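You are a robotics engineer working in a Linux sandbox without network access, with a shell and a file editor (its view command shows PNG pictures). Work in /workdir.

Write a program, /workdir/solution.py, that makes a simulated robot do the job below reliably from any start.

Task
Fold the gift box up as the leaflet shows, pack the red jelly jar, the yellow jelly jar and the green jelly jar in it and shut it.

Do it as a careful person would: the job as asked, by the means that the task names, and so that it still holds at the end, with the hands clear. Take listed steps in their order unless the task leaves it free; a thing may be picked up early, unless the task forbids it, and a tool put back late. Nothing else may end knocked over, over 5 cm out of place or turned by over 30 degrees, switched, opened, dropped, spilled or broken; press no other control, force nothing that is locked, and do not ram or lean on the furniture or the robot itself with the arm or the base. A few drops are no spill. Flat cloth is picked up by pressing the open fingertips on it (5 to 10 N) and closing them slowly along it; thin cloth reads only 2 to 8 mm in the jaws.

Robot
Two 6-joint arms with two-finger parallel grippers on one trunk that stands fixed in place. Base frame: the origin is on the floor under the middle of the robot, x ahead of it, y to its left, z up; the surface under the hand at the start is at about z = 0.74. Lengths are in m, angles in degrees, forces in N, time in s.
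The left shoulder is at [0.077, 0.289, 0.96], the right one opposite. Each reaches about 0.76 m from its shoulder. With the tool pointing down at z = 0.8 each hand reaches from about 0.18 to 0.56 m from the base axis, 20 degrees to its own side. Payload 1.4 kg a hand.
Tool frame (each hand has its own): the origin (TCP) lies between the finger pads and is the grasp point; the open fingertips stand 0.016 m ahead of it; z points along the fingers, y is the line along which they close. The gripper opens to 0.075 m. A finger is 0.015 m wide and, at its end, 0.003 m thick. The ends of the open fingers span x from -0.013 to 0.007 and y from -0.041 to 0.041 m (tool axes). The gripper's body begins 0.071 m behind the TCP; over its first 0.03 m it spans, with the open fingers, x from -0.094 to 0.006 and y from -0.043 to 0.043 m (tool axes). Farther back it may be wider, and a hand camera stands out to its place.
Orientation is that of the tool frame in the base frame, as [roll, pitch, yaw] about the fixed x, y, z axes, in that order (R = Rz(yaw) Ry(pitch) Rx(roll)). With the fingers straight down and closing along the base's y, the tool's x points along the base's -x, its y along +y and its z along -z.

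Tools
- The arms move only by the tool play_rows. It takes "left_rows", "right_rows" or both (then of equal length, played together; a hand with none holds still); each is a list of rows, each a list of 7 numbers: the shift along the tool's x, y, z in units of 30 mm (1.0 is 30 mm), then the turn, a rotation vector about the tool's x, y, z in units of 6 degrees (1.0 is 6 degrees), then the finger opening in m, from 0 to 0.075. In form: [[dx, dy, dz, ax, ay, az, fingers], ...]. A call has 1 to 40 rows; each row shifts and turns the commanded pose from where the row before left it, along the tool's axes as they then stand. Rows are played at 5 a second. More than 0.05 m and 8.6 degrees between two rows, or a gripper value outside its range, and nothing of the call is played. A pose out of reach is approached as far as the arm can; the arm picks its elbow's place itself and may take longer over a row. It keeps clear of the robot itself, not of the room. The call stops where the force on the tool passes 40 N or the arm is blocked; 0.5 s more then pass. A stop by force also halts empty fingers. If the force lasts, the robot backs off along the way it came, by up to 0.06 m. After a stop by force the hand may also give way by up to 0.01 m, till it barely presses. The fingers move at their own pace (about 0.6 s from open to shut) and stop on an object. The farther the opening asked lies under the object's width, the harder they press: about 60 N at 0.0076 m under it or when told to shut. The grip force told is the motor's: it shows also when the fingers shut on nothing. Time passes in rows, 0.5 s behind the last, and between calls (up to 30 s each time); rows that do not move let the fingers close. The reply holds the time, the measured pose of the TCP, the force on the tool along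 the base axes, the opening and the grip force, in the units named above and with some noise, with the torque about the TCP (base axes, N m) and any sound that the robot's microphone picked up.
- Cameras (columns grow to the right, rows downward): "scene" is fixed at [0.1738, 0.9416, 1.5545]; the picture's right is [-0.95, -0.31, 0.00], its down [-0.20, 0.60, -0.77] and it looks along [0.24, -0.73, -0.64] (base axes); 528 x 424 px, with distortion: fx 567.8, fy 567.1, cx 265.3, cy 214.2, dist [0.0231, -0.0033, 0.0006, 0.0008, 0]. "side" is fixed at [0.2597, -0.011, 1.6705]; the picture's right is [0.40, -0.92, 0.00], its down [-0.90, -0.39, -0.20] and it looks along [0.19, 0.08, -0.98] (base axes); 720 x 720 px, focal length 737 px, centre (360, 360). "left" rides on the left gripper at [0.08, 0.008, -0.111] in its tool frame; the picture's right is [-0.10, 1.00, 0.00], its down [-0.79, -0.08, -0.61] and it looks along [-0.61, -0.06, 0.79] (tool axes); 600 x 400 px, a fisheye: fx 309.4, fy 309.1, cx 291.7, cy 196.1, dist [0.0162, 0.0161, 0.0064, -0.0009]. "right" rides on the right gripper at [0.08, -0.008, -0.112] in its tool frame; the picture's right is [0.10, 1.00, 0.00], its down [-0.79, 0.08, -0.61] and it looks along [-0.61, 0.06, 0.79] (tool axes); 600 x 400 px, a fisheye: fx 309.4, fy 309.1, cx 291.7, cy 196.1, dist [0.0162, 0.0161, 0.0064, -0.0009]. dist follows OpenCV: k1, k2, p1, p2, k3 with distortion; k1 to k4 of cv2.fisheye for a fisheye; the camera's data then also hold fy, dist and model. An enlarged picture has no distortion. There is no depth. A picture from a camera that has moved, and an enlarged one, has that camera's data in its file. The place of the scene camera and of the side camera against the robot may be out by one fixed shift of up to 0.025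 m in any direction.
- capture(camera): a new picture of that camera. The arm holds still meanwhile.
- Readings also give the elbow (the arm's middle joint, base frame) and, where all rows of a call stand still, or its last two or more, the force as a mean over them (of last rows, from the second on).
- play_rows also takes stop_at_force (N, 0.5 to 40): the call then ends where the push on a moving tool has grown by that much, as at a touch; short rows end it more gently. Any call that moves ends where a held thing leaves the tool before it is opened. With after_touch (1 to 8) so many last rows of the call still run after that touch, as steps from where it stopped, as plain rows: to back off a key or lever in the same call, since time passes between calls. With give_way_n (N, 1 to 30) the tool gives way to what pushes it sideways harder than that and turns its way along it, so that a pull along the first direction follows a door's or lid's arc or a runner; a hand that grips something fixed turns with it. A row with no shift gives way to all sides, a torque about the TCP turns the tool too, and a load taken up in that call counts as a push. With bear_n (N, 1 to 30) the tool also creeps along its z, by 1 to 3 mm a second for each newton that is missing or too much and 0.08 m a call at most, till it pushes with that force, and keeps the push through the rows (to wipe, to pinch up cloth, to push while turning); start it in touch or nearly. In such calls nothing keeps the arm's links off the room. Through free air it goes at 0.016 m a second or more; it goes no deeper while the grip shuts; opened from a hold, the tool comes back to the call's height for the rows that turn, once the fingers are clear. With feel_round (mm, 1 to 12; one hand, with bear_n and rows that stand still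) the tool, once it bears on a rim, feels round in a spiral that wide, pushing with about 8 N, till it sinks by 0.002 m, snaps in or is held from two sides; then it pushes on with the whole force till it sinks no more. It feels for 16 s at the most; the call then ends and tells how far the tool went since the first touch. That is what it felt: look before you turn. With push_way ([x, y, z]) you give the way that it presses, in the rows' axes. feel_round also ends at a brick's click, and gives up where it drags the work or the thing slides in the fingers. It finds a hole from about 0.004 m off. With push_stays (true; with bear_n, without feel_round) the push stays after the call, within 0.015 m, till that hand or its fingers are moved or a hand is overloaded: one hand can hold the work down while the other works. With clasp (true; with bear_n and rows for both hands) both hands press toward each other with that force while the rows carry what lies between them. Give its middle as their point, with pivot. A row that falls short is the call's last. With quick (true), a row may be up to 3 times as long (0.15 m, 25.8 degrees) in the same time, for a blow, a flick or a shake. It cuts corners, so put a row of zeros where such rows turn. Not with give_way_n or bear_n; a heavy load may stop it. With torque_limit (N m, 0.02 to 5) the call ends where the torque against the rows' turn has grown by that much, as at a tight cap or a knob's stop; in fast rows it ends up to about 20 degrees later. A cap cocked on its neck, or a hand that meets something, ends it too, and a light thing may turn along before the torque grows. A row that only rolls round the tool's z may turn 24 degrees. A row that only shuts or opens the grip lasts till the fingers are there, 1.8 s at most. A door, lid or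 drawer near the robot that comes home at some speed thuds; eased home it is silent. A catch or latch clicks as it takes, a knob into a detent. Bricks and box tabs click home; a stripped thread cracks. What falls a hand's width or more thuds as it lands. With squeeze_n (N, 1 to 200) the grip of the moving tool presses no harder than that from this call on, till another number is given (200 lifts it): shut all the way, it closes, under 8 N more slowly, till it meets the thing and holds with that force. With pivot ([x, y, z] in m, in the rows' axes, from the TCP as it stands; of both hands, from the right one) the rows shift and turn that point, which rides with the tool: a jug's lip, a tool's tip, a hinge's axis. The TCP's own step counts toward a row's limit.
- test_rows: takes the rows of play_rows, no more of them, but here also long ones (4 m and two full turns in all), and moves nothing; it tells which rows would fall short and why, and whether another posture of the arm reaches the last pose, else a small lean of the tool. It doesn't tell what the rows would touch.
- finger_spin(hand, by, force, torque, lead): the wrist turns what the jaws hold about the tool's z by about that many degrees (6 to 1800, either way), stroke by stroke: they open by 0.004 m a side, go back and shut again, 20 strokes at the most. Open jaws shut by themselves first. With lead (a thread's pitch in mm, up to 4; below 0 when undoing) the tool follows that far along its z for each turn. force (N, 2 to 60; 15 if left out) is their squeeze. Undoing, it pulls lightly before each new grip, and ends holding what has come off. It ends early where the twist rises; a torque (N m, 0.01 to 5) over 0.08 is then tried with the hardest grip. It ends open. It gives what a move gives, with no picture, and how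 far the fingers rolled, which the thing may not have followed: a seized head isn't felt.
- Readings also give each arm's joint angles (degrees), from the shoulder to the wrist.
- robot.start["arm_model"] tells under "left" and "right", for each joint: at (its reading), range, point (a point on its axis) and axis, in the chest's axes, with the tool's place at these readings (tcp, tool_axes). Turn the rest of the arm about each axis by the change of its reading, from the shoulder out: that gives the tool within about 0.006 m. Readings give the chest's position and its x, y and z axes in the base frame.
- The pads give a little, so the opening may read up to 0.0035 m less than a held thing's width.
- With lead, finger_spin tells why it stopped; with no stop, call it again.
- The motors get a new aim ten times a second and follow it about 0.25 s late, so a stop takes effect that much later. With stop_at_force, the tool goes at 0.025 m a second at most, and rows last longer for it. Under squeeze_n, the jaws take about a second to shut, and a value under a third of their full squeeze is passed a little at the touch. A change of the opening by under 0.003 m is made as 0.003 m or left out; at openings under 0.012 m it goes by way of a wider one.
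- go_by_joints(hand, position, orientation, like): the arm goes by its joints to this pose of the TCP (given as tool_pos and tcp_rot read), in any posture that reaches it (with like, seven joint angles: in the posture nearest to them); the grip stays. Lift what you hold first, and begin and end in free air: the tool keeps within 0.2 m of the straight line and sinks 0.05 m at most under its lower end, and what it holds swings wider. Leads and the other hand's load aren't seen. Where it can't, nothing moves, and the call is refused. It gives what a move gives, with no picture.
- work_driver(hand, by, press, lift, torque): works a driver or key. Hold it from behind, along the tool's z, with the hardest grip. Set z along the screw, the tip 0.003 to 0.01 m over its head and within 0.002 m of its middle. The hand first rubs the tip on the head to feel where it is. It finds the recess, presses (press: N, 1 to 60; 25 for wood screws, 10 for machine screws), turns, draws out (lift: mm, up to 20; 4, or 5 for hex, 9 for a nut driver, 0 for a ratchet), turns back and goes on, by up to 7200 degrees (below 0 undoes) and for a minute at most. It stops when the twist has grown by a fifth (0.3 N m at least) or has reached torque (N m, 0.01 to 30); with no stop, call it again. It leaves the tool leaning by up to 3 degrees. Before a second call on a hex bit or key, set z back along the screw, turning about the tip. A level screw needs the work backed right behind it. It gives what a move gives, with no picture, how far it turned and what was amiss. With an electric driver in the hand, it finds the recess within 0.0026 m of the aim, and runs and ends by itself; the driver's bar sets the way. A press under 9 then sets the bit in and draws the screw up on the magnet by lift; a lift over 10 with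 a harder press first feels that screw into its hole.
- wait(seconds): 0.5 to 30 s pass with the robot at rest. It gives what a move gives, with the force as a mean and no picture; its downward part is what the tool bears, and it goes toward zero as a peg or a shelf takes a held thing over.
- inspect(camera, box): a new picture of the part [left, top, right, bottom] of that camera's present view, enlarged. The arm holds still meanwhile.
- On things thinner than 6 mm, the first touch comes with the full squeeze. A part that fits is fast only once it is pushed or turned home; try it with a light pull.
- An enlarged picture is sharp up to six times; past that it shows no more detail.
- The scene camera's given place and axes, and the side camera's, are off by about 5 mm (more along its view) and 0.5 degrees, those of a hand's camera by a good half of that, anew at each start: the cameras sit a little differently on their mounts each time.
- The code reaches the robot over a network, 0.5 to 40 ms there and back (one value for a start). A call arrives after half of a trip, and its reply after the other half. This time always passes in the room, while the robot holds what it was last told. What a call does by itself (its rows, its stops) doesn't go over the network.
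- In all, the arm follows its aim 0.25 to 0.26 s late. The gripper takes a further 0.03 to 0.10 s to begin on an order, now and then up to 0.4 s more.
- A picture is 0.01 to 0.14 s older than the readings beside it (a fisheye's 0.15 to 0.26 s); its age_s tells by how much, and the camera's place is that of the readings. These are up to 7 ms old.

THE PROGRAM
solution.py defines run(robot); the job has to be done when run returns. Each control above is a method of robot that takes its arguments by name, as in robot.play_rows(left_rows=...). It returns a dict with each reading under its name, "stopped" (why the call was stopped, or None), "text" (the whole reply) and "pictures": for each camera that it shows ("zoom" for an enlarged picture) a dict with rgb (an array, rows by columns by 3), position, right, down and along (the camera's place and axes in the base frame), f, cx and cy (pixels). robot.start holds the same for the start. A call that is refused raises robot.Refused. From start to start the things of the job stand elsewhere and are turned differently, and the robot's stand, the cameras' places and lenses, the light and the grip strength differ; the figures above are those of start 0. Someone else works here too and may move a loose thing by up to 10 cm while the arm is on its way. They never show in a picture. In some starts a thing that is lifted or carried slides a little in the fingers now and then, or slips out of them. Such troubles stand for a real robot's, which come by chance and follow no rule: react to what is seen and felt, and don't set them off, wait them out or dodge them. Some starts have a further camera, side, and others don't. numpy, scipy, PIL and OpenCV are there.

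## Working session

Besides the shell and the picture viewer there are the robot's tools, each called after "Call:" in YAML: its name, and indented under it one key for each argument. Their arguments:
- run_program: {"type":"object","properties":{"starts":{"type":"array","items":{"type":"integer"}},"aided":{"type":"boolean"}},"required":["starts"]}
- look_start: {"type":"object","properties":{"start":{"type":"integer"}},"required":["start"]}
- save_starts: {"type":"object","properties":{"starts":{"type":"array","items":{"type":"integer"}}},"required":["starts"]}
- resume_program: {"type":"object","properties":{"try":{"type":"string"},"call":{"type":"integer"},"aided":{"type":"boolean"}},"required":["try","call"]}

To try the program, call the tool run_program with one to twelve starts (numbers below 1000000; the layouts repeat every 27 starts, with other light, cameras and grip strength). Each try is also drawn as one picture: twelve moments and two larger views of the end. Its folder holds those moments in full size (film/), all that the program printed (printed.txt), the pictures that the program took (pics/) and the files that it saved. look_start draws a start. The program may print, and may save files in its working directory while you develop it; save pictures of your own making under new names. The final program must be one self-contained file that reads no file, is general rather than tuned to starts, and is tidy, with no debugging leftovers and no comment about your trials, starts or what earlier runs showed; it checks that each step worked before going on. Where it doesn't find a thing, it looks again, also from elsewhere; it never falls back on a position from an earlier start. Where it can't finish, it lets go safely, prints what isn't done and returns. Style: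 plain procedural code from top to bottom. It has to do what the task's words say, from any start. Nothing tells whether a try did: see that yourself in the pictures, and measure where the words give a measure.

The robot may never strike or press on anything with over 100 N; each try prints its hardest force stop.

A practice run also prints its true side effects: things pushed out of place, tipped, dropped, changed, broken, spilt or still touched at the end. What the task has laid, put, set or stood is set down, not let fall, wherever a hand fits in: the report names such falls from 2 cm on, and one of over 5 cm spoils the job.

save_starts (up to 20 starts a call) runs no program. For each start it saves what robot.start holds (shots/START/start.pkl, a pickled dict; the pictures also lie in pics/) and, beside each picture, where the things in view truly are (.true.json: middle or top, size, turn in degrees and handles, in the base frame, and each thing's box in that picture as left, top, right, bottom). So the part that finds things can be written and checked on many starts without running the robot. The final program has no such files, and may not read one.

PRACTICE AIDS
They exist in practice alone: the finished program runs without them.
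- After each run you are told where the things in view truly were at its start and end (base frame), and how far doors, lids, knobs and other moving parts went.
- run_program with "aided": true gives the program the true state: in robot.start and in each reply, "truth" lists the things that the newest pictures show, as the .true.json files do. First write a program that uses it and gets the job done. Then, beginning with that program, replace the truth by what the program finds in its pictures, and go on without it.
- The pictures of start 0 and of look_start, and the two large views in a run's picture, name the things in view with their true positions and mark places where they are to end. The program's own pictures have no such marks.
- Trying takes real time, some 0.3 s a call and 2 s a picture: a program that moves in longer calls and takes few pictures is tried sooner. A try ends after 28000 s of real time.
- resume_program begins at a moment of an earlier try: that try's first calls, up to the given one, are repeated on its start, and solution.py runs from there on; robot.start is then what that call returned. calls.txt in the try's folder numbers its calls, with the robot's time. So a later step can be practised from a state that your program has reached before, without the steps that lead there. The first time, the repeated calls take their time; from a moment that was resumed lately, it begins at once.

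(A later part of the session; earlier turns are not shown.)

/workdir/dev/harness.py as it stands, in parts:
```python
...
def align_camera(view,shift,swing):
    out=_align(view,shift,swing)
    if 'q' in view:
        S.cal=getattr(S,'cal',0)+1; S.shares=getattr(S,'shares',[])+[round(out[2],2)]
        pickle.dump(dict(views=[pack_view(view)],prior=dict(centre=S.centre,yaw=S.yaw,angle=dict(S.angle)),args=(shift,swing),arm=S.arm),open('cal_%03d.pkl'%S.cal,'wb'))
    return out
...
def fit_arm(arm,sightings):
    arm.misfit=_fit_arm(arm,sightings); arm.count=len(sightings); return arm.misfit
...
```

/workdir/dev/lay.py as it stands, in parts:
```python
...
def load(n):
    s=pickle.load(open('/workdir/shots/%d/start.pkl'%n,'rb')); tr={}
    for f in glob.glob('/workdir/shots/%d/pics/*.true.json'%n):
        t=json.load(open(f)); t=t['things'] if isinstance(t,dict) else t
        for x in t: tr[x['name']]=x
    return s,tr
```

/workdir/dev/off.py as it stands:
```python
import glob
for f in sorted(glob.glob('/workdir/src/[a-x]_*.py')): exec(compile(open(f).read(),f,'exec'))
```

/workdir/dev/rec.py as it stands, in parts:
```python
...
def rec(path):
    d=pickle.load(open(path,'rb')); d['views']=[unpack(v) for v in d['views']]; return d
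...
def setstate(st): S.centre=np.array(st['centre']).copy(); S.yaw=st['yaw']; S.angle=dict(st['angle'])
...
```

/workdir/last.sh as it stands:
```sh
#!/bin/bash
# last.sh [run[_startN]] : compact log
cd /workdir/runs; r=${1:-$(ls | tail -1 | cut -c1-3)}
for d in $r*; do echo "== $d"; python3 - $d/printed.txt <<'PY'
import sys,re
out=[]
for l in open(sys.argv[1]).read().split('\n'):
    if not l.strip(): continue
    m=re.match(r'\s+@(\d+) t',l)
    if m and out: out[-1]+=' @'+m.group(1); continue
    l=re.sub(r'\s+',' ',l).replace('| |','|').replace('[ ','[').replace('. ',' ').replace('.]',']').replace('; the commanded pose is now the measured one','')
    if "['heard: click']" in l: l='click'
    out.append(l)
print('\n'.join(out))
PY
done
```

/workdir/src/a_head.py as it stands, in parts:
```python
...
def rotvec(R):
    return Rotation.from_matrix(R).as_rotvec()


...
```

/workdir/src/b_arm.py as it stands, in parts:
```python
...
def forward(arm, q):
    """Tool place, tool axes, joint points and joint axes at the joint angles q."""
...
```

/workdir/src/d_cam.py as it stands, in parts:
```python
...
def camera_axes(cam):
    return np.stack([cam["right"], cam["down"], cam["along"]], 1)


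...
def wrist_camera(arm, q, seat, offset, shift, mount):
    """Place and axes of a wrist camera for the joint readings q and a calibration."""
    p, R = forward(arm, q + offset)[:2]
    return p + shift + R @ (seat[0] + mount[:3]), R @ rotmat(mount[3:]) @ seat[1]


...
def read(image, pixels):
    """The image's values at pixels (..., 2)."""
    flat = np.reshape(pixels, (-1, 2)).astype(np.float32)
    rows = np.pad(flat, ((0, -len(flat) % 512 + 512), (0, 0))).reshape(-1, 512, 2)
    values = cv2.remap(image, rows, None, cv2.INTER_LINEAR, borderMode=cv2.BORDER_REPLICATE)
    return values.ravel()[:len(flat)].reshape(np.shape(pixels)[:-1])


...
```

```bash
cd /workdir; cat src/o_lid.py dev/harness.py dev/sub.py; ls dev runs | tail -80; nproc
```

```text
# ---------------------------------------------------------------- the lid
def tuck_grip(hand, angles=None):
    """Place and axes at which a hand holds the tuck by its faces, from its own end."""
    e, slant = END[hand], np.radians(28)
    place, Q = on_panel("tuck", [e * 55, 235, 0], angles)
    z, x = Q @ [-e * np.cos(slant), -np.sin(slant), 0], Q @ [e * np.sin(slant), -np.cos(slant), 0]
    return place, np.stack([x, np.cross(z, x), z], 1)


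def hold_tuck(hand):
    place, R = tuck_grip(hand)
    play({hand: [via(hand, place - d * R[:, 2], R, 0.04) for d in (0.1, 0.045)]}, hold=SETTLE)
    learn_sag(hand)
    move(hand, place, R, step=0.015)
    grip(hand, 0, hold=5, squeeze_n=40)
    if not 0.0005 < opening(hand) < 0.004:
        raise Trouble("the %s hand missed the tuck" % hand)


def release_tuck(hand):
    grip(hand, 0.035)
    withdraw(hand, 0.1)


def fold_wing(hand):
    wing = "wing" + MARK[hand]
    hold_tuck(OTHER[hand])
    fold_flap(hand, wing, 117.6, 158, lambda a: blend(stance(hand, 20, 50, -10), stance(hand, 25, 55, -15),
                                                      (a - 20) / 140), 168, 1.8, 20)
    release_tuck(OTHER[hand])
    look(shift=0.015, folds={wing: (96, -20, 120), **nearby("lid", "tuck")})


def bend_tuck():
    hold_tuck("right")
    lid, tuck = S.angle["lid"], S.angle["tuck"]

    def at(lid, tuck):
        return aim("right", *tuck_grip("right", {"lid": lid, "tuck": tuck}))

    play({"right": [at(lid + (-15 - lid) * t, tuck + (92 - tuck) * t) for t in np.linspace(0, 1, 8)[1:]]},
         step=0.02, hold=3)
    play({"right": [at(-15, a) for a in (75, 60, 45)]}, step=0.02)
    release_tuck("right")
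    look(shift=0.015, folds={"tuck": (42, 0, 70), "lid": (-12, -35, 15)})


def fork(tilt, gap, facing):
    """Axes of the right hand astride the lid's top crease, and the lower corner of one fingertip."""
    R = turn(box_axes()[:, 0], tilt) @ stance("right", 0, 28, 0)
    return R, finger(R, gap + 0.001, facing * box_axes()[:, 1]) + corner(R, -UP) * [1, 0, 0]


def on_tuck(lid, tuck, tilt, gap, newtons=0.0, off=(0, 0, 0)):
    """Waypoint at which the near finger bears on the tuck and pushes it toward the lid's hinge."""
    (R, point), angles = fork(tilt, gap, 1), {"lid": lid, "tuck": tuck}
    place = on_panel("tuck", [40, np.interp(lid, [0, 15], [249.5, 245]), -CARD / 2], angles)[0] + box_axes() @ off
    return via("right", place, R, gap, -newtons * on_panel("lid", TCP, angles)[1][:, 1], point)


def on_lid(lid, tilt, gap, newtons):
    """Waypoint at which the far finger bears on the lid."""
    R, point = fork(tilt, gap, -1)
    place, Q = on_panel("lid", [40, 172, -CARD / 2], {"lid": lid})
    return aim("right", place, R, gap, newtons * Q[:, 2], point)


def shut_lid():
    """Push the tuck down, pinch it under the lid, guide it in behind the front wall and press the lid home."""
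    lid, tuck = S.angle["lid"], S.angle["tuck"]
    play({"right": [on_tuck(lid, tuck, 10, 0.07, 0, off)
                    for off in ((0.1, 0.02, 0.05), (0, 0.02, 0.04), (0, 0.012, 0.008))]}, hold=SETTLE, squeeze_n=200)
    learn_sag("right")
    stations = [(8, 56, 5, 0.07, 1), (12, 66, 2, 0.07, 1.5), (15, 78, -1, 0.07, 2), (17, 90, -4, 0.065, 2.5),
                (19, 102, -7, 0.06, 3), (21, 112, -9, 0.055, 3.5), (22, 114, -10, 0.046, 3)]
    way = [on_tuck(lid, tuck, 10, 0.07), on_tuck(lid + 10, tuck + 5, 8, 0.07, 0.5)]
    play({"right": way + [on_tuck(*s) for s in stations if sum(s[:2]) > lid + tuck + 20]}, step=0.006)
    play({"right": [on_tuck(22, 114, -10, 0.036, 2)]}, step=0.004, hold=4, squeeze_n=8)
    play({"right": [on_tuck(a, 114, a - 32, 0.036) for a in (32, 42, 52, 58, 64)]}, step=0.008, hold=2)
    play({"right": [on_lid(66, 26, 0.04, 1), on_lid(68, 18, 0.046, 2), on_lid(70, 8, 0.056, 2)]}, step=0.005, squeeze_n=200)
    play({"right": [on_lid(a, 0, 0.065, 3) for a in (72, 78, 84, 90)] + [on_lid(90, 0, 0.065, 8)]},
         step=0.006, hold=30)
    move("right", goal_pose("right")[0] + 0.07 * UP)
    look(shift=0.015, folds={"lid": (90, 0, 93), "tuck": (90, 30, 100)})


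def lid_shut():
    return S.angle["lid"] > 85

# ================================================================ dev harness
import pickle, os, glob, time, sys, traceback
np.set_printoptions(precision=3,suppress=True,linewidth=170)
CFG=SimpleNamespace(fix=False,trace=False,stop=None,pics=False)
class Wrapped:
    def __init__(s,r,n): s.r=r; s.n=n; s.start=r.start; s.Refused=r.Refused; s.truth=[]
    def __getattr__(s,k):
        f=getattr(s.r,k)
        def g(**kw):
            s.n+=1; out=f(**kw); s.last=out
            if k in('capture','inspect'):
                if 'truth' in out: truth_update(out)
            elif k!='test_rows':
                extra=[l for l in out['text'].split('\n') if not any(l.startswith(k) for k in ('left_','right_','clock','chest','left joints','right joints','stops so far'))]
                if extra: print('   !',s.n,caller(),str(extra)[:260])
            return out
        return g
def caller():
    return '/'.join('%s:%d'%(f.name,f.lineno) for f in traceback.extract_stack() if f.name in globals() and f.name not in('caller','run','until','play','_play','staged','move','grip'))[-60:]
NAMES={'front wall':'front','back wall':'back','lid':'lid','tuck flap':'tuck'}
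for a,b in (('right','+'),('left','-')):
    NAMES.update({a+' front ear':'front ear'+b,a+' back ear':'back ear'+b,a+' lid wing':'wing'+b,a+' outer wall':'outer'+b,a+' wall top':'top'+b,a+' inner wall':'inner'+b})
def things(r):
    t=r['truth']
    if isinstance(t,dict): t=t['things']
    return {x['name'].replace('gift box ',''):x for x in t}
def truth_update(r):
    t=things(r); V=S.true
    for k,v in t.items():
        if 'now' in v: V.angle[NAMES[k]]=v['now']; V.when[NAMES[k]]=S.robot.n if hasattr(S,'robot') else 0
        if 'jar' in k:
            c=k.split()[0]; p=np.array(v['centre']); V.jars[c]=p; V.jar_tilt[c]=v.get('tilt')
    if 'gift box' in t:
        b=t['gift box']; c=np.array(b['centre'][:2]); fresh={NAMES[k] for k in t if k in NAMES}
        def chain(n): return [] if PANELS[n][0]=='base' else [PANELS[n][0]]+chain(PANELS[n][0])
        parts=[k for k in t if k in NAMES and 'pivot' in t[k]]
        free=sorted({a for k in parts for a in chain(NAMES[k])}-fresh)
        def f(x):
            Fm=panel_frames({**V.angle,**dict(zip(free,x[3:]))}); out=[x[:2]-c,[(x[2]-b['yaw'])*0.001],(x[3:]-[V.angle[n] for n in free])*2e-5]
            for k in parts:
                n=NAMES[k]; R,tt=Fm[n]; Q=turn(UP,x[2]); p=Q@(R@[*PANELS[n][1],0]+tt)/1000+[*x[:2],TABLE]; ax=Q@R@[*PANELS[n][2],0]; d=p-t[k]['pivot']
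                out.append(d-ax*(d@ax))
            return np.concatenate(out)
        x=least_squares(f,[*c,b['yaw'],*[V.angle[n] for n in free]],x_scale=[.001,.001,1]+[1]*len(free)).x; V.centre=x[:2]; V.yaw=x[2]; V.tilt=b.get('tilt')
        for n,a in zip(free,x[3:]):
            if abs(a-V.angle[n])>2: V.angle[n]=a
            V.when[n]=S.robot.n if hasattr(S,'robot') else 0
def mine(p):
    o,m,a=S.gauge; return np.r_[m+turn(UP,a)[:2,:2]@(p[:2]-o),p[2:]]
def short(k): return k.replace(' ear','E').replace('front','fr').replace('back','bk')
def show(tag):
    V=S.true; old=V.shown; ch={k:v for k,v in V.angle.items() if abs(v-old.get(k,0))>1.9}; old.update(ch)
    return '%s %s | c %s %.1f%s'%(tag,' '.join('%s=%.0f'%(short(k),v) for k,v in ch.items()),np.round(mine(V.centre)*1000),wrap(V.yaw+S.gauge[2]),' TILT %s'%V.tilt if V.tilt else '')
def pack_view(v): return {**{k:x for k,x in v.items() if k not in('rgb','light','warm','pale','card','jar','free')},'mask':cv2.imencode('.png',np.uint8(v['free']))[1],'png':cv2.imencode('.png',v['rgb'])[1]}
def record(kind,**d):
    S.records=getattr(S,'records',0)+1; V=S.true
    if S.aided and hasattr(S,'gauge'):
        d['true']=dict(centre=mine(V.centre),yaw=V.yaw+S.gauge[2],angle=dict(V.angle),jars={c:mine(p) for c,p in V.jars.items()},jar_tilt=dict(V.jar_tilt),age={k:S.robot.n-n for k,n in V.when.items()})
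    pickle.dump(d,open('rec_%03d_%s.pkl'%(S.records,kind),'wb'))
_locate=locate
def locate(views,shift,swing,folds):
    prior=dict(centre=S.centre.copy(),yaw=S.yaw,angle=dict(S.angle)); t0=time.time()
    share=_locate(views,shift,swing,folds); t0=time.time()-t0
    who=[f.name for f in traceback.extract_stack() if f.name in globals() and f.name not in('look','locate')][-1]
    record('box',views=[pack_view(v) for v in views],prior=prior,args=(shift,swing,folds),who=who)
    if S.aided and hasattr(S,'gauge'):
        V=S.true; e=(S.centre-mine(V.centre))*1000; ey=wrap(S.yaw-V.yaw-S.gauge[2]); ea={k:S.angle[k]-v for k,v in V.angle.items() if abs(S.angle[k]-v)>3 and S.robot.n-V.when.get(k,-9)<5}
        print('#%d'%S.records,show(who),'|',' '.join('%s=%.0f'%(short(k),S.angle[k]) for k in folds if S.robot.n-V.when.get(k,-9)>=5),'| err %s %.1f'%(np.round(e,1),ey),' '.join('%s%+.0f'%(short(k),v) for k,v in ea.items()),'sh %.2f'%share,'%.0fs'%t0 if t0>2 else '')
        if CFG.fix:
            if np.linalg.norm(e)>5 or abs(ey)>2.5: S.centre=mine(V.centre); S.yaw=wrap(V.yaw+S.gauge[2]); print('    FIXED POSE')
            for k,v in V.angle.items():
                if abs(S.angle[k]-v)>7: S.angle[k]=v
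    else: print('#%d'%S.records,who,' '.join('%s=%.0f'%(short(k),S.angle[k]) for k in folds),np.round(S.centre*1000),'%.1f sh %.2f'%(S.yaw,share))
    return share
_look=look
def look(*a,**k):
    _look(*a,**k); mark()
    if CFG.stop and CFG.stop(): raise SystemExit
_spot=spot_jar
def spot_jar(views,colour,around,half):
    p=_spot(views,colour,around,half)
    record('jar',views=[pack_view(v) for v in views],args=(colour,around,half))
    if S.aided:
        q=mine(S.true.jars[colour]) if colour in S.true.jars else None
        e=None if p is None or q is None else np.round((p-q)[:2]*1000,1)
        if p is None or q is None or np.linalg.norm(e)>(4 if half<0.1 else 8) or S.true.jar_tilt.get(colour): print('#%d'%S.records,'jar',colour,half,'seen',p,'true',q,'err',e,S.true.jar_tilt.get(colour))
    elif p is None: print('#%d'%S.records,'jar',colour,half,'none')
    return p
_play=play
def play(paths,**k):
    _play(paths,**k)
    if CFG.trace and S.aided:
        cam=CFG.trace if isinstance(CFG.trace,str) else 'scene'; c=S.fixed[cam]; (u,v),z=project(c,on_box(0,0,50)); h=0.24*c['f']/z; H,W=c['size']
        r=S.robot.inspect(camera=cam,box=[int(np.clip(a,0,m)) for a,m in ((u-h,W),(v-h,H),(u+h,W),(v+h,H))])
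        tag=caller().split('/')[-2:]; 
        if CFG.pics: save(tag[-1].replace(':','_'),r['pictures']['zoom']['rgb'])
        print('     ',show('/'.join(tag)),' '.join('%s F%s o%.1f'%(h[0],np.round(force(h)),opening(h)*1000) for h in paths))
def save(name,rgb):
    S.shot=getattr(S,'shot',0)+1; cv2.imwrite('v%02d_%s.jpg'%(S.shot,name),rgb[...,::-1])
def fingerprint(r): return '%.1f_'%r['clock']+'_'.join('%.1f'%(v*1000) for h in HANDS for v in r[h+'_tool_pos'])
def mark():
    S.reading=S.robot.wait(seconds=0.5)
    d={k:v for k,v in vars(S).items() if k not in('robot','shot')}
    d['n']=S.robot.n; d['reading']={k:v for k,v in S.reading.items() if k not in('pictures','truth')}
    key='%s_%d'%(os.path.basename(os.getcwd()),S.robot.n)
    pickle.dump(d,open('/workdir/state/%s.pkl'%key,'wb'))
    open('/workdir/state/index.txt','a').write('%s %s %s\n'%(key,fingerprint(S.reading),S.robot.n))
    print('      @%d t%.0f'%(S.robot.n,S.reading['clock']))
STAGES=['get_bearings','lay_out','raise_walls','close_sides','pack','shut']
def begin(robot):
    if robot.start.get('clock',0)>0.5:
        me=np.array([float(v) for v in fingerprint(robot.start).split('_')])
        rows=[l.split() for l in open('/workdir/state/index.txt')][::-1]
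        key,fp,n=min(rows,key=lambda r:np.abs(np.array([float(v) for v in r[1].split('_')])-me).sum())
        vars(S).update(pickle.load(open('/workdir/state/%s.pkl'%key,'rb'))); S.robot=Wrapped(robot,S.n); S.reading=robot.start
        print('resumed',key,fp,fingerprint(robot.start)); S.aided=S.aided and 'truth' in robot.start; return
    S.stage=0; S.aided='truth' in robot.start
    S.true=SimpleNamespace(angle=dict.fromkeys(PANELS,0.0),jars={},jar_tilt={},shown={},when={})
    if S.aided: truth_update(robot.start)
    S.fixed={k:{**{a:b for a,b in c.items() if a!='rgb'},'size':c['rgb'].shape[:2]} for k,c in robot.start['pictures'].items() if k not in HANDS}
    wake(Wrapped(robot,0))
_align=align_camera
def align_camera(view,shift,swing):
    out=_align(view,shift,swing)
    if 'q' in view:
        S.cal=getattr(S,'cal',0)+1; S.shares=getattr(S,'shares',[])+[round(out[2],2)]
        pickle.dump(dict(views=[pack_view(view)],prior=dict(centre=S.centre,yaw=S.yaw,angle=dict(S.angle)),args=(shift,swing),arm=S.arm),open('cal_%03d.pkl'%S.cal,'wb'))
    return out
_calibrate=calibrate
def calibrate(hand):
    S.shares=[]; ok=_calibrate(hand); a=S.arm[hand]
    print(hand,ok,np.round(np.degrees(a.offset),1),np.round(a.shift*1000),np.round(a.mount[:3]*1000),getattr(a,'count',0),'%.2f'%getattr(a,'misfit',0),np.sort(S.shares)[:4]); return ok
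_fit_arm=fit_arm
def fit_arm(arm,sightings):
    arm.misfit=_fit_arm(arm,sightings); arm.count=len(sightings); return arm.misfit
def run(robot):
    t0=time.time(); begin(robot)
    try:
        while S.stage<len(STAGES):
            globals()[STAGES[S.stage]]()
            if S.stage==0:
                if S.aided: S.gauge=(S.true.centre.copy(),S.centre.copy(),wrap(S.yaw-S.true.yaw)); print('gauge',np.round((S.centre-S.true.centre)*1000,1),'%.2f'%S.gauge[2])
            S.stage+=1; mark()
            if CFG.stop and CFG.stop(): return
        print('DONE')
    except Trouble as trouble:
        print('NOT DONE:',trouble,[f.name for f in traceback.extract_tb(sys.exc_info()[2])][-5:]); let_go()
    except SystemExit: return
    park(*HANDS)
    if S.aided: print(' '.join('%s=%.0f'%(short(k),v) for k,v in S.true.angle.items() if k!='base'))
    print('cpu %.0f real %.0f'%(time.process_time(),time.time()-t0)); print(' '*2100)
def after(name): return lambda: name in [f.name for f in traceback.extract_stack()]
def sub(f,a,b,n=1):
    f='/workdir/src/'+f; s=open(f).read(); assert s.count(a)>=1,(f,a); open(f,'w').write(s.replace(a,b) if n==0 else s.replace(a,b,n))
def between(f,a,b,new):
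    f='/workdir/src/'+f; s=open(f).read(); i=s.index(a); j=s.index(b,i+1) if b else len(s); open(f,'w').write(s[:i]+new+s[j:])
003_start3
005_start7
006_start7
007_start19
008_start7
009_start19
010_start19
011_start20
012_start20
013_start19
014_start19
015_start1
016_start1
017_start1
018_start19
019_start19
020_start19
021_start19
022_start19
023_start19
024_start19
024_start5
024_start7
025_start19
026_start19
027_start19
028_start19
029_start19
030_start19
031_start19
032_start19
033_start19
034_start19
035_start19
036_start19
037_start19
038_start19
039_start19
040_start19
041_start19
042_start19
043_start19
044_start19
045_start19
046_start19
047_start19
048_start19
049_start19
050_start19
051_start19
052_start19
053_start19
054_start19
055_start19
056_start19
057_start19
058_start19
059_start19
060_start19
061_start19
062_start19
063_start19
064_start19
065_start19
066_start19
067_start19
068_start19
069_start19
070_start0
070_start12
070_start13
070_start3
071_start0
072_start12
073_start12
074_start12
075_start0
075_start12
075_start13
075_start3
2
```

```bash
cd /workdir; ./last.sh 075_start0; ./last.sh 075_start12
```

```text
== 075_start0
left True [0.1 0.2 0.2 -3.9 1.7 -0.7] [-5 -17 2] [-0 2 -5] 14 0.65 [0.97 0.97 0.97 0.97]
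right True [0.2 0.3 0.2 4.9 0.2 -1.4] [35 -16 -6] [-5 3 2] 14 1.07 [0.96 0.97 0.98 0.98]
#1 get_bearings [391 54] 23.9 sh 0.96
gauge [-1 3.6] 0.49 @66
#2 jar red 0.45 seen None true [0.422 -0.11 0.761] err None 0
#5 jar yellow 0.45 seen [0.377 -0.231 0.762] true [0.356 -0.188 0.761] err [20.9 -43.1] 0
#8 jar green 0.45 seen None true [0.453 -0.187 0.761] err None 0
#11 jar green 0.04 seen [0.453 -0.191 0.762] true [0.453 -0.187 0.761] err [-0.5 -4 ] 0
 ! 87 lay_out:1571/store_jar:1421 ['stopped in row 3 (right hand): the held thing left the tool']
Trying again, as a move was cut short (stopped in row 3 (right hand): the held thing left the tool).
#12 until | c [391 54] 23.9 | err [0 0.4] 0.1 sh 0.97  @95
#13 jar green 0.04 seen None true [0.514 -0.191 0.761] err None 0
#16 jar green 0.04 seen [0.513 -0.196 0.762] true [0.514 -0.191 0.761] err [-1 -4.7] 0
 ! 106 lay_out:1571/store_jar:1415/take_jar:1367 ['stopped in row 4 (right hand): the held thing left the tool']
Trying again, as a move was cut short (stopped in row 4 (right hand): the held thing left the tool).
#17 until | c [391 54] 23.9 | err [0.2 0.2] 0.0 sh 0.96  @114
#18 jar green 0.04 seen [0.525 -0.217 0.762] true [0.526 -0.212 0.761] err [-1.5 -4.2] 0
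#19 jar green 0.04 seen [0.525 -0.217 0.762] true [0.526 -0.212 0.761] err [-1.4 -4.4] 0
 ! 141 lay_out:1571/store_jar:1415/take_jar:1367 ['stopped in row 4 (right hand): the held thing left the tool']
Trying again, as a move was cut short (stopped in row 4 (right hand): the held thing left the tool).
#22 until | c [391 54] 23.9 | err [-0 0.3] 0.0 sh 0.96  @149
#25 lay_out | c [391 54] 23.9 | err [0.1 0.2] 0.0 sh 0.96  @166
#26 shift_blank | c [434 47] 25.7 | err [-0.3 0.7] -0.0 sh 0.98  @181
#27 turn_blank | c [414 45] 4.0 | err [0.8 -0.3] -0.0 sh 0.98  @198 @199
#28 crimp tuck=12 | c [412 49] 3.6 | err [-0.1 0.4] 0.0 sh 0.97  @213
#29 crimp fr=3 | c [413 47] 3.8 | err [0 1.2] 0.0 sh 0.98  @226
#30 crimp fr=12 | c [414 52] 3.8 | err [0.3 0.1] 0.2 sh 0.98  @239
#31 raise_back bk=87 tuck=14 | c [414 48] 3.8 | bkE+=-1 | err [1.6 0.6] 0.2 tuck-3 sh 0.92  @266
#32 raise_front fr=84 | c [414 49] 3.4 | frE+=-1 | err [1.9 0.7] 0.3 tuck-3 sh 0.93  @290 @291
#33 place_box bk=83 | c [423 43] -90.3 | err [1.3 -0.4] -0.0 tuck-3 sh 1.00  @305
#34 fold_ears bk=71 frE+=89 bkE+=83 | c [427 44] -90.6 | err [1.6 -0.3] 0.1 tuck-3 sh 0.98  @328
#35 fold_ears frE-=88 bkE-=84 | c [430 43] -90.3 | err [1.2 0.7] -0.0 tuck-3 sh 0.98  @351
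#36 straighten_back bk=88 | c [431 44] -89.8 | err [1.2 -0.3] 0.0 tuck-3 sh 1.00  @367
#37 place_box bk=85 | c [422 40] -89.4 | err [1.6 -0.3] -0.1 tuck-3 sh 1.00  @381
click
#38 roll_side fr=90 bk=88 bkE-=89 outer-=90 top-=92 inner-=87 | c [428 37] -89.8 | err [0.7 -0.1] 0.1 lid+3 bkE--5 top-+3 inner-+3 sh 1.00  @408
click
#39 roll_side outer+=90 top+=94 inner+=86 | c [432 38] -89.5 | err [0.9 -0 ] -0.0 lid+3 inner++5 top-+3 sh 1.00  @435 @436
#40 lean_lid_back lid=-22 tuck=10 | c [435 37] -89.5 | err [0.2 -0.8] -0.2 lid+4 inner++5 top-+3 inner-+3 sh 1.00  @452
#42 jar yellow 0.04 seen [0.583 -0.189 0.762] true [0.584 -0.184 0.761] err [-1.3 -4.8] 0
#44 pack bkE+=89 | c [435 37] -89.5 | err [1 -0.1] -0.1 inner++5 top-+4 inner-+3 sh 0.99  @493 @494
Trying again, as the left hand cannot reach [0.533 0.113 0.928].
#45 until | c [435 37] -89.5 | bkE+=146 bkE-=142 | err [0.9 -0.8] -0.2 frE++57 top+-13 inner++4 frE-+49 outer-+4 top-+4 sh 0.99 4s @503
Trying again, as the left hand cannot reach [0.532 0.112 0.928].
#46 until | c [435 37] -89.5 | bkE+=154 bkE-=161 | err [0.6 -0.7] -0.3 frE++90 top+-13 frE-+92 outer-+4 top-+4 inner-+3 sh 0.99 4s @512
Trying again, as the left hand cannot reach [0.532 0.112 0.927].
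#47 until | c [435 37] -89.5 | bkE+=174 bkE-=176 | err [0.9 -0.3] -0.2 frE++91 top++4 inner++3 frE-+92 outer-+4 top-+4 sh 1.00 4s @521
NOT DONE: the right wing is not folded ['run', 'shut', 'until']
fr=90 bk=89 lid=-21 tuck=10 frE+=89 bkE+=89 wing+=0 outer+=90 top+=94 inner+=86 frE-=89 bkE-=89 wing-=1 outer-=90 top-=92 inner-=87
cpu 40 real 609
== 075_start12
left True [-1 0.1 0 -1 -1.5 1.7] [-4 11 -2] [-5 1 1] 14 0.68 [0.91 0.92 0.93 0.95]
right True [0.2 0 0 0.1 0.3 -2.6] [6 9 -2] [2 3 -0] 14 0.80 [0.91 0.92 0.92 0.92]
#1 get_bearings [414 -75] -59.8 sh 0.96
gauge [3.6 -0.1] 0.35 @66
#9 lay_out | c [414 -75] -59.8 | err [0.2 0.6] 0.1 sh 0.96  @90
#10 shift_blank | c [396 26] -59.7 | err [-1.5 0.9] -0.1 sh 0.97  @102
#11 shift_blank | c [393 51] -59.9 | err [-1.6 0.8] -0.2 sh 0.96  @117
#12 jar red 0.2 seen None true [0.39 -0.105 0.763] err None 0
#16 turn_blank | c [433 41] -13.3 | err [-1.4 0.3] 0.3 sh 0.96  @148
#17 turn_blank | c [439 42] -2.3 | err [-0.9 0.8] 0.1 sh 0.97  @164
#18 shift_blank | c [424 40] -2.9 | err [-1.1 0.2] 0.0 sh 0.97  @179 @180
#19 crimp tuck=12 | c [423 45] -2.7 | err [-1.2 0.7] -0.2 sh 0.97  @194
 ! 199 raise_walls:1588/crimp:1046 ['stopped in row 1 (left hand): the force on the tool passed its limit at 40 N (the readings are from after the stop)']
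Trying again, as a move was cut short (stopped in row 1 (left hand): the force on the tool passed its limit at 40 N (the readings are from after the stop)).
#20 until | c [423 46] -3.1 | err [-1 0.3] -0.2 sh 0.98  @207
 ! 212 raise_walls:1588/crimp:1046 ['stopped in row 1 (left hand): the force on the tool passed its limit at 40 N (the readings are from after the stop)']
Trying again, as a move was cut short (stopped in row 1 (left hand): the force on the tool passed its limit at 40 N (the readings are from after the stop)).
#21 until | c [422 46] -3.0 | err [-1.1 0.7] -0.2 sh 0.97  @220
#22 crimp fr=11 | c [423 45] -2.8 | err [-1.7 0.4] -0.1 sh 0.95  @233
#23 raise_back bk=85 | c [422 32] -3.4 | bkE+=-2 | err [0.1 0.2] -0.1 sh 0.98  @257
#24 raise_front fr=87 frE+=-9 frE-=-9 | c [422 33] -4.0 | err [0.3 0.8] -0.0 sh 0.98  @280 @281
#25 place_box bk=83 | c [425 38] -90.5 | err [-1.2 -0.5] -0.0 sh 0.99  @295
#26 fold_ears bk=73 frE+=88 bkE+=81 | c [427 39] -90.5 | err [-0.3 -0.8] -0.2 sh 1.00  @318
#27 fold_ears bk=69 frE-=82 bkE-=87 | c [427 37] -90.5 | err [-0.1 0.7] -0.1 sh 1.00  @341
#28 straighten_back bk=86 | c [428 37] -90.2 | err [-0.5 -0.3] -0.0 sh 0.99  @357
click
#29 roll_side fr=90 bk=88 frE-=89 bkE-=89 outer-=90 top-=88 inner-=91 | c [430 36] -90.3 | err [-0.9 -0.4] -0.3 tuck+4 frE--8 outer-+3 top-+8 sh 1.00  @384
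click
#30 roll_side outer+=90 top+=88 inner+=92 | c [434 37] -90.2 | err [-0.3 -0.3] -0.1 tuck+4 top++7 frE--8 outer-+3 top-+8 sh 1.00  @411 @412
#31 lean_lid_back lid=-19 tuck=10 | c [442 37] -90.4 | err [0.5 -0.2] -0.2 top++7 frE--8 outer-+3 top-+8 sh 1.00  @428
#35 pack bkE+=89 | c [442 37] -90.4 | err [0.4 0.1] -0.1 lid+3 top++7 frE--8 outer-+3 top-+8 sh 1.00  @469 @470
Trying again, as the left hand cannot reach [0.537 0.092 0.918].
#36 until | c [442 37] -90.4 | bkE+=150 bkE-=144 | err [0.4 -0.6] -0.2 frE++57 top++3 inner+-13 frE-+49 outer-+4 top-+8 sh 1.00 4s @479
Trying again, as the left hand cannot reach [0.539 0.111 0.928].
#37 until | c [442 37] -90.4 | bkE+=173 bkE-=175 | err [0.4 -0.5] -0.3 frE++93 top++17 inner+-10 frE-+93 outer-+5 top-+8 sh 1.00 4s @488
Trying again, as the left hand cannot reach [0.54 0.111 0.928].
#38 until | c [442 37] -90.4 | bkE+=168 bkE-=176 | err [0.8 0.6] -0.1 frE++93 top++15 inner+-7 frE-+92 outer-+5 top-+8 sh 1.00 4s @497
NOT DONE: the right wing is not folded ['run', 'shut', 'until']
fr=89 bk=89 lid=-20 tuck=10 frE+=89 bkE+=89 wing+=0 outer+=90 top+=88 inner+=92 frE-=89 bkE-=89 wing-=1 outer-=90 top-=88 inner-=91
cpu 40 real 621
```

```bash
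cd /workdir; ./last.sh 075_start13; ./last.sh 075_start3; ls runs/075_start13 | head -70; cat dev/vc.py dev/vr.py dev/rec.py dev/lay.py
```

```text
== 075_start13
left True [0.1 -0.1 -0.1 2.9 1.2 -2.6] [14 -5 -3] [-3 2 -0] 14 0.91 [0.97 0.97 0.97 0.98]
right False [-0.8 0.6 -0.4 4.7 -0.1 -1.7] [20 1 -4] [-1 -0 2] 14 2.28 [0.97 0.97 0.98 0.98]
left True [-2.8 0 -0.2 2.9 1.2 -2.6] [0 -36 -2] [-3 2 0] 14 0.82 [0.97 0.97 0.97 0.98]
 ! 118 get_bearings:846/calibrate:1763/calibrate:810 ['stopped in row 18 (right hand): the force on the tool passed its limit at 40 N (the readings are from after the stop)']
NOT DONE: a move was cut short (stopped in row 18 (right hand): the force on the tool passed its limit at 40 N (the readings are from after the stop)) ['<genexpr>', 'calibrate', 'calibrate', 'play', 'play']
fr=-0 bk=0 lid=-0 tuck=0 frE+=-0 bkE+=-0 wing+=-0 outer+=0 top+=-0 inner+=-0 frE-=-0 bkE-=-0 wing-=-0 outer-=0 top-=-0 inner-=-0
cpu 14 real 112
== 075_start3
left True [-0.3 -0.2 0.2 0.2 -1 6.3] [-4 6 -4] [-2 2 -4] 14 0.68 [0.96 0.96 0.97 0.97]
right True [0.2 1 -0.7 3.1 2.2 -1.9] [4 6 -7] [1 -2 -1] 12 1.10 [0.52 0.56 0.97 0.98]
#1 get_bearings [356 98] -14.5 sh 0.97
gauge [-6.1 -6.6] -0.10 @66
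#2 jar red 0.45 seen [0.735 -0.051 0.762] true [0.735 -0.072 0.761] err [-0.1 21.5] 0
#3 jar red 0.2 seen [0.842 -0.037 0.762] true [0.735 -0.072 0.761] err [107.6 35.1] 0
 ! 70 lay_out:1570/find_jar:930/look_at:915 ['stopped in row 6 (right hand): the arm was blocked']
NOT DONE: a move was cut short (stopped in row 6 (right hand): the arm was blocked) ['lay_out', 'find_jar', 'look_at', 'play', 'play']
fr=-0 bk=0 lid=-0 tuck=0 frE+=-0 bkE+=-0 wing+=-0 outer+=0 top+=-0 inner+=-0 frE-=-0 bkE-=-0 wing-=-0 outer-=0 top-=-0 inner-=-0
cpu 8 real 68
cal_001.pkl
cal_002.pkl
cal_003.pkl
cal_004.pkl
cal_005.pkl
cal_006.pkl
cal_007.pkl
cal_008.pkl
cal_009.pkl
cal_010.pkl
cal_011.pkl
cal_012.pkl
cal_013.pkl
cal_014.pkl
cal_015.pkl
cal_016.pkl
cal_017.pkl
cal_018.pkl
cal_019.pkl
cal_020.pkl
cal_021.pkl
cal_022.pkl
cal_023.pkl
cal_024.pkl
cal_025.pkl
cal_026.pkl
cal_027.pkl
cal_028.pkl
cal_029.pkl
cal_030.pkl
cal_031.pkl
cal_032.pkl
cal_033.pkl
cal_034.pkl
cal_035.pkl
cal_036.pkl
cal_037.pkl
cal_038.pkl
cal_039.pkl
cal_040.pkl
cal_041.pkl
cal_042.pkl
cal_043.pkl
cal_044.pkl
cal_045.pkl
cal_046.pkl
cal_047.pkl
cal_048.pkl
cal_049.pkl
cal_050.pkl
cal_051.pkl
cal_052.pkl
cal_053.pkl
cal_054.pkl
cal_055.pkl
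calls.txt
film
film.png
pics
printed.txt
solution.py
exec(open('/workdir/dev/rec.py').read())
import sys
ims=[]
for a in sys.argv[2:]:
    d=rec(glob.glob('/workdir/runs/%s*/cal_%03d.pkl'%(sys.argv[1],int(a)))[0]); setstate(d['prior']); v=d['views'][0]
    w,_,sh=align_camera(v,*d['args'])
    a0=draw(v,[(now(),(0,0,255))]); a1=draw(w,[(now(),(0,255,0))]); im=np.where((a0!=draw(v,[])).any(2)[...,None],a0,a1); cv2.putText(im,'%s %.2f'%(a,sh),(4,20),0,0.7,(0,255,255),2); ims.append(cv2.resize(im,(465,310)))
ims+=[ims[0]*0]*(-len(ims)%3)
cv2.imwrite('/tmp/s.jpg',np.vstack([np.hstack(ims[i:i+3]) for i in range(0,len(ims),3)]))
exec(open('/workdir/dev/rec.py').read())
import sys
rows=[]
for a in sys.argv[2:]:
    d=rec(find(sys.argv[1],int(a)))
    st=[]
    if 'prior' in d:
        setstate(d['prior']); sh=locate(d['views'],*d['args']); st=[(now(),(0,255,0))]; print(a,d['who'],'share %.2f'%sh)
    ims=[draw(v,st,1.15) for v in d['views']]
    row=np.hstack([cv2.resize(i,(690,460)) for i in ims]+[np.zeros((460,690,3),np.uint8)]*(2-len(ims)))
    cv2.putText(row,a,(4,20),0,0.7,(0,255,255),2); rows.append(row)
cv2.imwrite('/tmp/s.jpg',np.vstack(rows))
exec(open('/workdir/dev/lay.py').read())
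def unpack(v):
    v=dict(v); v['rgb']=cv2.imdecode(v.pop('png'),1)
    if 'mask' in v: v['free']=cv2.imdecode(v.pop('mask'),0).astype(np.float32)
    elif 'seat' in v:
        R=camera_axes(v)@v['seat'][1].T; v['free']=free_of_gripper(v,v['position']-R@v['seat'][0],R,GAP)
    return develop(v)
GAP=0.0
def rec(path):
    d=pickle.load(open(path,'rb')); d['views']=[unpack(v) for v in d['views']]; return d
def find(run,n): return glob.glob('/workdir/runs/%s*/rec_%03d_*.pkl'%(run,n))[0]
def setstate(st): S.centre=np.array(st['centre']).copy(); S.yaw=st['yaw']; S.angle=dict(st['angle'])
def draw(view,states,scale=1.0,gain=True):
    im=view['rgb'][...,::-1].astype(np.float32); im=(255*np.clip(im/max(60,np.percentile(im,99.5)),0,1)**0.8).astype(np.uint8)
    im[cv2.Canny(np.uint8(view['free']*255),50,100)>0]=(255,0,255)
    im=cv2.resize(im,None,fx=scale,fy=scale,interpolation=cv2.INTER_CUBIC)
    for st,col in states:
        fr=box_frames(st['centre'],st['yaw'],st['angle']); e,t,s=visible_edges(view,fr)
        px,z=project(view,edge_points(fr,e))
        for (u,v),sd in zip(px,s):
            if abs(u)<5000 and abs(v)<5000: cv2.circle(im,(int((u+.5)*scale),int((v+.5)*scale)),1,col if sd else (col[0]//2+100,col[1]//2,col[2]//2+100),-1)
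    return im
def now(): return dict(centre=S.centre.copy(),yaw=S.yaw,angle=dict(S.angle))
exec(open('/workdir/dev/off.py').read())
import json
def load(n):
    s=pickle.load(open('/workdir/shots/%d/start.pkl'%n,'rb')); tr={}
    for f in glob.glob('/workdir/shots/%d/pics/*.true.json'%n):
        t=json.load(open(f)); t=t['things'] if isinstance(t,dict) else t
        for x in t: tr[x['name']]=x
    return s,tr
```

```bash
cd /workdir; cat dev/off.py; sed -n 60,125p runs/075_start13/calls.txt | cut -c1-200; python3 dev/vc.py 075_start13 43 46 49 52 54 55
```

```text
import glob
for f in sorted(glob.glob('/workdir/src/[a-x]_*.py')): exec(compile(open(f).read(),f,'exec'))
60 82.5 s capture
61 86.4 s play_rows
62 89.4 s play_rows
63 89.4 s capture
64 91.5 s play_rows
65 95.0 s play_rows
66 95.0 s capture
67 97.2 s play_rows
68 97.2 s capture
69 99.8 s play_rows
70 99.8 s capture
71 102.1 s play_rows
72 102.2 s capture
73 104.2 s play_rows
74 104.3 s capture
75 107.0 s play_rows
76 107.0 s capture
77 109.3 s play_rows
78 109.3 s capture
79 111.6 s play_rows
80 111.6 s capture
81 114.3 s play_rows
82 114.3 s capture
83 116.5 s play_rows
84 116.5 s capture
85 120.4 s play_rows
86 120.4 s capture
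87 123.2 s play_rows
88 123.2 s capture
89 125.7 s play_rows
90 125.7 s capture
91 128.1 s play_rows
92 128.1 s capture
93 130.4 s play_rows
94 134.6 s play_rows
95 134.7 s capture
96 137.4 s play_rows
97 137.4 s capture
98 139.7 s play_rows
99 139.8 s capture
100 142.3 s play_rows
101 142.3 s capture
102 144.5 s play_rows
103 144.5 s capture
104 147.0 s play_rows
105 147.0 s capture
106 150.0 s play_rows
107 150.1 s capture
108 152.4 s play_rows
109 152.4 s capture
110 154.7 s play_rows
111 154.7 s capture
112 157.1 s play_rows
113 157.2 s capture
114 159.5 s play_rows
115 159.5 s capture
116 161.8 s play_rows
117 161.8 s capture
118 166.7 s play_rows
119 168.1 s play_rows
120 169.4 s play_rows
121 170.7 s play_rows
122 174.9 s play_rows
```

View /workdir/runs/075_start13/film.png

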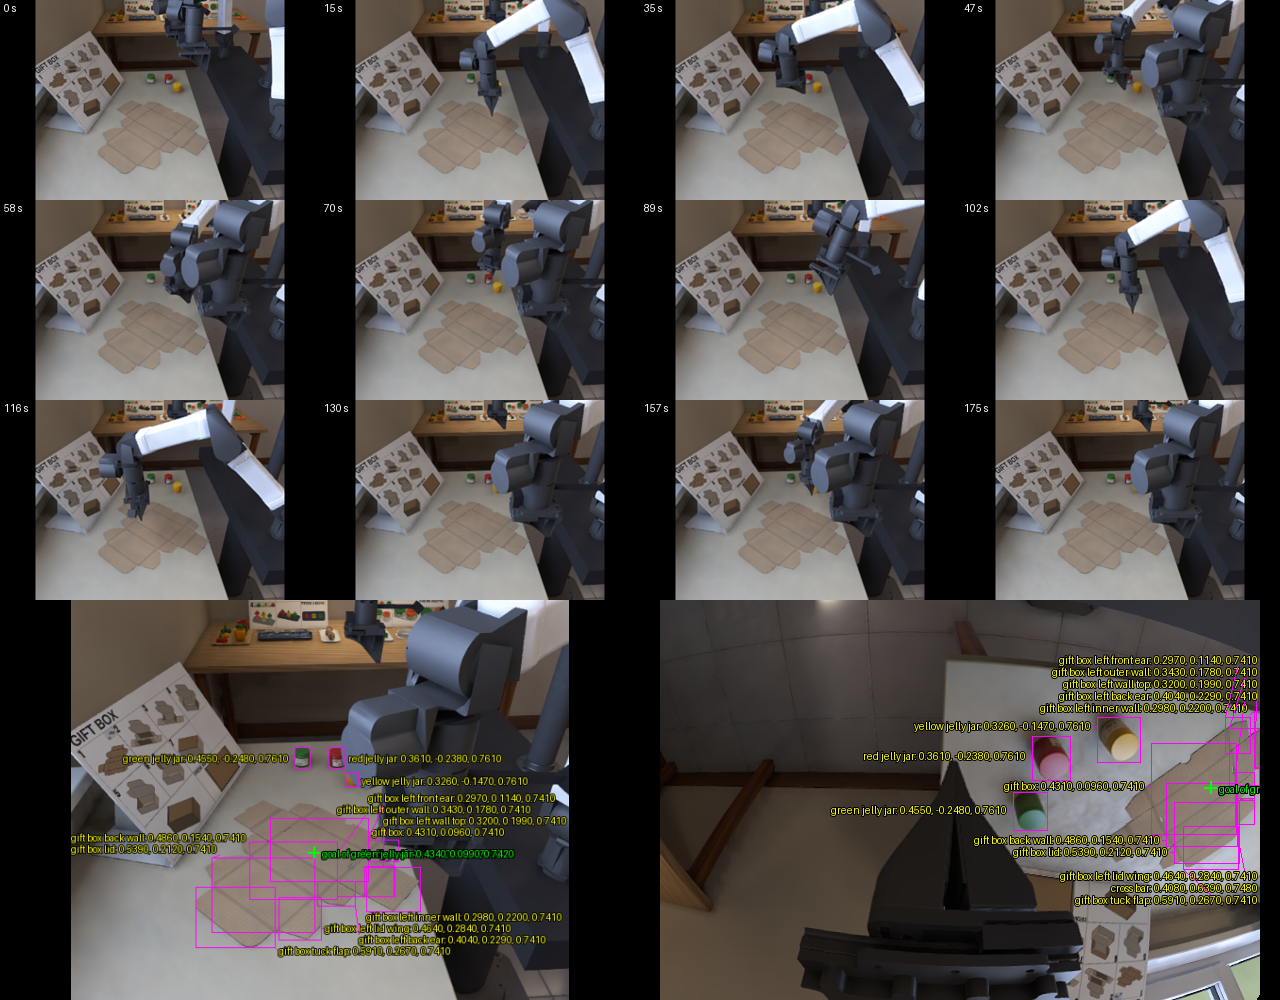

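```bash
cd /workdir; cat > /tmp/a.py <<'E'
exec(open('/workdir/dev/rec.py').read())
np.set_printoptions(precision=3,suppress=True,linewidth=170)
s,tr=load(13)
print([k for k in tr if 'gift' not in k])
for k in tr:
    if 'gift' not in k and 'jar' not in k: print(tr[k])
def go(rng):
    sight=[]
    for n in rng:
        d=rec('runs/075_start13/cal_%03d.pkl'%n); setstate(d['prior']); v=d['views'][0]
        w,prec,sh=align_camera(v,*d['args'])
        cover = np.linalg.inv(prec) + np.diag(np.repeat([0.0007, 0.0025], 3) ** 2)
        sight.append((w,np.linalg.cholesky(np.linalg.inv(cover)).T))
    arm=d['arm']['right']; print(fit_arm(arm,sight))
    for n,(w,W) in zip(rng,sight):
        p,R=wrist_camera(arm,w['q'],w['seat'],arm.offset,arm.shift,arm.mount)
        t,Q=forward(arm,w['q']+arm.offset)[:2]
        print(n,np.round((p-w['position'])*1000,1),np.round(np.degrees(rotvec(R@camera_axes(w).T)),2),'tcp',t,'cam',p,'back',t+Q@[-.097,0,-.07],np.round(np.degrees(w['q'])))
go(range(15,29))
go(range(44,56))
E
python3 /tmp/a.py
```

```text
['red jelly jar', 'yellow jelly jar', 'green jelly jar']
2.2825365123186483
15 [ 2.  -2.  -1.9] [0.12 0.2  0.07] tcp [ 0.386 -0.02   0.852] cam [ 0.326 -0.088  0.935] back [ 0.469 -0.007  0.938] [36. 35. 88. 38. 78. 15.]
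16 [-0.2  0.2 -0.8] [ 0.17 -0.02 -0.11] tcp [0.302 0.009 0.867] cam [ 0.272 -0.081  0.951] back [0.405 0.012 0.927] [38. 31. 97. 37. 59. 19.]
17 [-0.7 -1.1 -1.3] [-0.02  0.35 -0.04] tcp [ 0.409 -0.058  0.849] cam [ 0.355 -0.09   0.955] back [ 0.509 -0.095  0.904] [25. 41. 81. 48. 70. 36.]
18 [ 1.6 -0.7  1.6] [ 0.16  0.32 -0.05] tcp [0.297 0.086 0.902] cam [0.246 0.065 1.012] back [0.4   0.075 0.962] [52. 46. 59. 67. 81. 54.]
19 [-0.   0.3  0.8] [0.03 0.09 0.16] tcp [0.3   0.098 0.863] cam [0.246 0.055 0.964] back [0.39  0.127 0.937] [56. 52. 55. 63. 88. 36.]
20 [7.5 4.  6.6] [ 1.   -1.43  0.04] tcp [0.45  0.005 0.87 ] cam [ 0.388 -0.039  0.966] back [0.534 0.033 0.95 ] [37. 64. 30. 74. 89. 17.]
21 [ 0.8 -0.9 -1.3] [-0.52  0.64  0.1 ] tcp [0.358 0.105 0.855] cam [0.325 0.017 0.938] back [0.429 0.149 0.94 ] [50. 56. 50. 57. 79.  9.]
22 [ 0.9 -0.  -0. ] [ 0.14 -0.06 -0.07] tcp [0.346 0.061 0.887] cam [ 0.324 -0.034  0.97 ] back [0.414 0.11  0.973] [47. 44. 65. 55. 76.  1.]
23 [-0.7  1.1  0.7] [ 0.01 -0.23  0.17] tcp [0.342 0.036 0.863] cam [ 0.329 -0.052  0.956] back [0.371 0.117 0.947] [ 52.  41.  74.  51.  90. -15.]
24 [-0.5 -1.8 -0.1] [-0.01 -0.16 -0.05] tcp [ 0.351 -0.025  0.918] cam [ 0.328 -0.09   1.024] back [0.39  0.065 0.987] [ 49.  38.  68.  68.  97. -12.]
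25 [ 0.5 -0.1 -0. ] [ 0.11 -0.03 -0.12] tcp [0.366 0.037 0.849] cam [ 0.397 -0.074  0.922] back [0.382 0.105 0.946] [ 45.  43.  74.  48.  72. -38.]
26 [-1.4  1.2  0.6] [-0.22 -0.21  0.16] tcp [0.409 0.011 0.892] cam [ 0.419 -0.074  0.992] back [0.404 0.103 0.967] [ 47.  47.  58.  63.  93. -40.]
27 [-0.9 -1.1 -0.7] [-0.01  0.12  0.05] tcp [ 0.44  -0.06   0.884] cam [ 0.459 -0.146  0.984] back [0.457 0.031 0.96 ] [ 36.  51.  53.  72.  86. -45.]
28 [0.8 2.  1.7] [-0.23  0.33 -0.15] tcp [0.397 0.056 0.878] cam [0.316 0.062 0.965] back [ 0.455 -0.023  0.946] [41. 31. 93. 25. 87. 78.]
6.142323789299925
44 [75.6 35.7 -8.5] [0.11 4.62 2.12] tcp [ 0.401 -0.046  0.846] cam [ 0.361 -0.116  0.953] back [ 0.502 -0.079  0.901] [24. 41. 82. 47. 70. 34.]
45 [-1.4 -0.9 -1.6] [ 0.38 -0.13 -0.14] tcp [0.284 0.005 0.867] cam [ 0.274 -0.119  0.953] back [0.387 0.013 0.927] [ 37.  28. 101.  38.  59.  17.]
46 [-1.4 -2.5 -1.1] [ 0.12 -0.01 -0.15] tcp [ 0.376 -0.018  0.85 ] cam [ 0.334 -0.12   0.936] back [ 0.458 -0.     0.935] [34. 34. 90. 38. 78. 14.]
47 [ 1.  -1.  -0.7] [ 0.31 -0.02 -0.02] tcp [0.319 0.062 0.884] cam [ 0.318 -0.066  0.972] back [0.385 0.114 0.97 ] [47. 40. 71. 53. 76.  0.]
48 [ 0.2  0.5 -0.5] [0.27 0.05 0.17] tcp [0.335 0.106 0.852] cam [ 0.32  -0.014  0.94 ] back [0.404 0.153 0.938] [50. 51. 58. 53. 79.  9.]
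49 [1.2 0.4 0.6] [-0.09  0.15 -0.17] tcp [0.437 0.018 0.866] cam [ 0.39  -0.061  0.965] back [0.519 0.048 0.948] [36. 60. 39. 69. 89. 17.]
50 [ 1.9 -0.4  1.6] [ 0.06 -0.04  0.13] tcp [0.365 0.074 0.853] cam [ 0.364 -0.045  0.95 ] back [0.383 0.157 0.937] [ 52.  51.  59.  55.  94. -16.]
51 [-0.8 -0.8  0.3] [ 0.07 -0.05 -0.05] tcp [ 0.337 -0.023  0.912] cam [ 0.334 -0.121  1.023] back [0.371 0.069 0.981] [ 47.  35.  73.  66.  97. -14.]
52 [-1.2  1.4  0.1] [ 0.06 -0.05  0.14] tcp [0.322 0.039 0.859] cam [ 0.33  -0.083  0.955] back [0.347 0.119 0.944] [ 52.  38.  79.  49.  89. -16.]
53 [ 0.7 -0.2 -0.4] [ 0.11 -0.1  -0.04] tcp [0.347 0.037 0.846] cam [ 0.399 -0.104  0.921] back [0.359 0.105 0.944] [ 44.  39.  80.  45.  72. -39.]
54 [-1.2  1.6  0.7] [-0.25 -0.18  0.09] tcp [0.393 0.018 0.889] cam [ 0.421 -0.097  0.993] back [0.383 0.11  0.964] [ 47.  44.  63.  60.  93. -40.]
55 [-0.3 -1.6 -1. ] [-0.    0.12  0.08] tcp [ 0.43  -0.051  0.881] cam [ 0.469 -0.166  0.986] back [0.442 0.041 0.956] [ 35.  48.  56.  70.  86. -46.]
```

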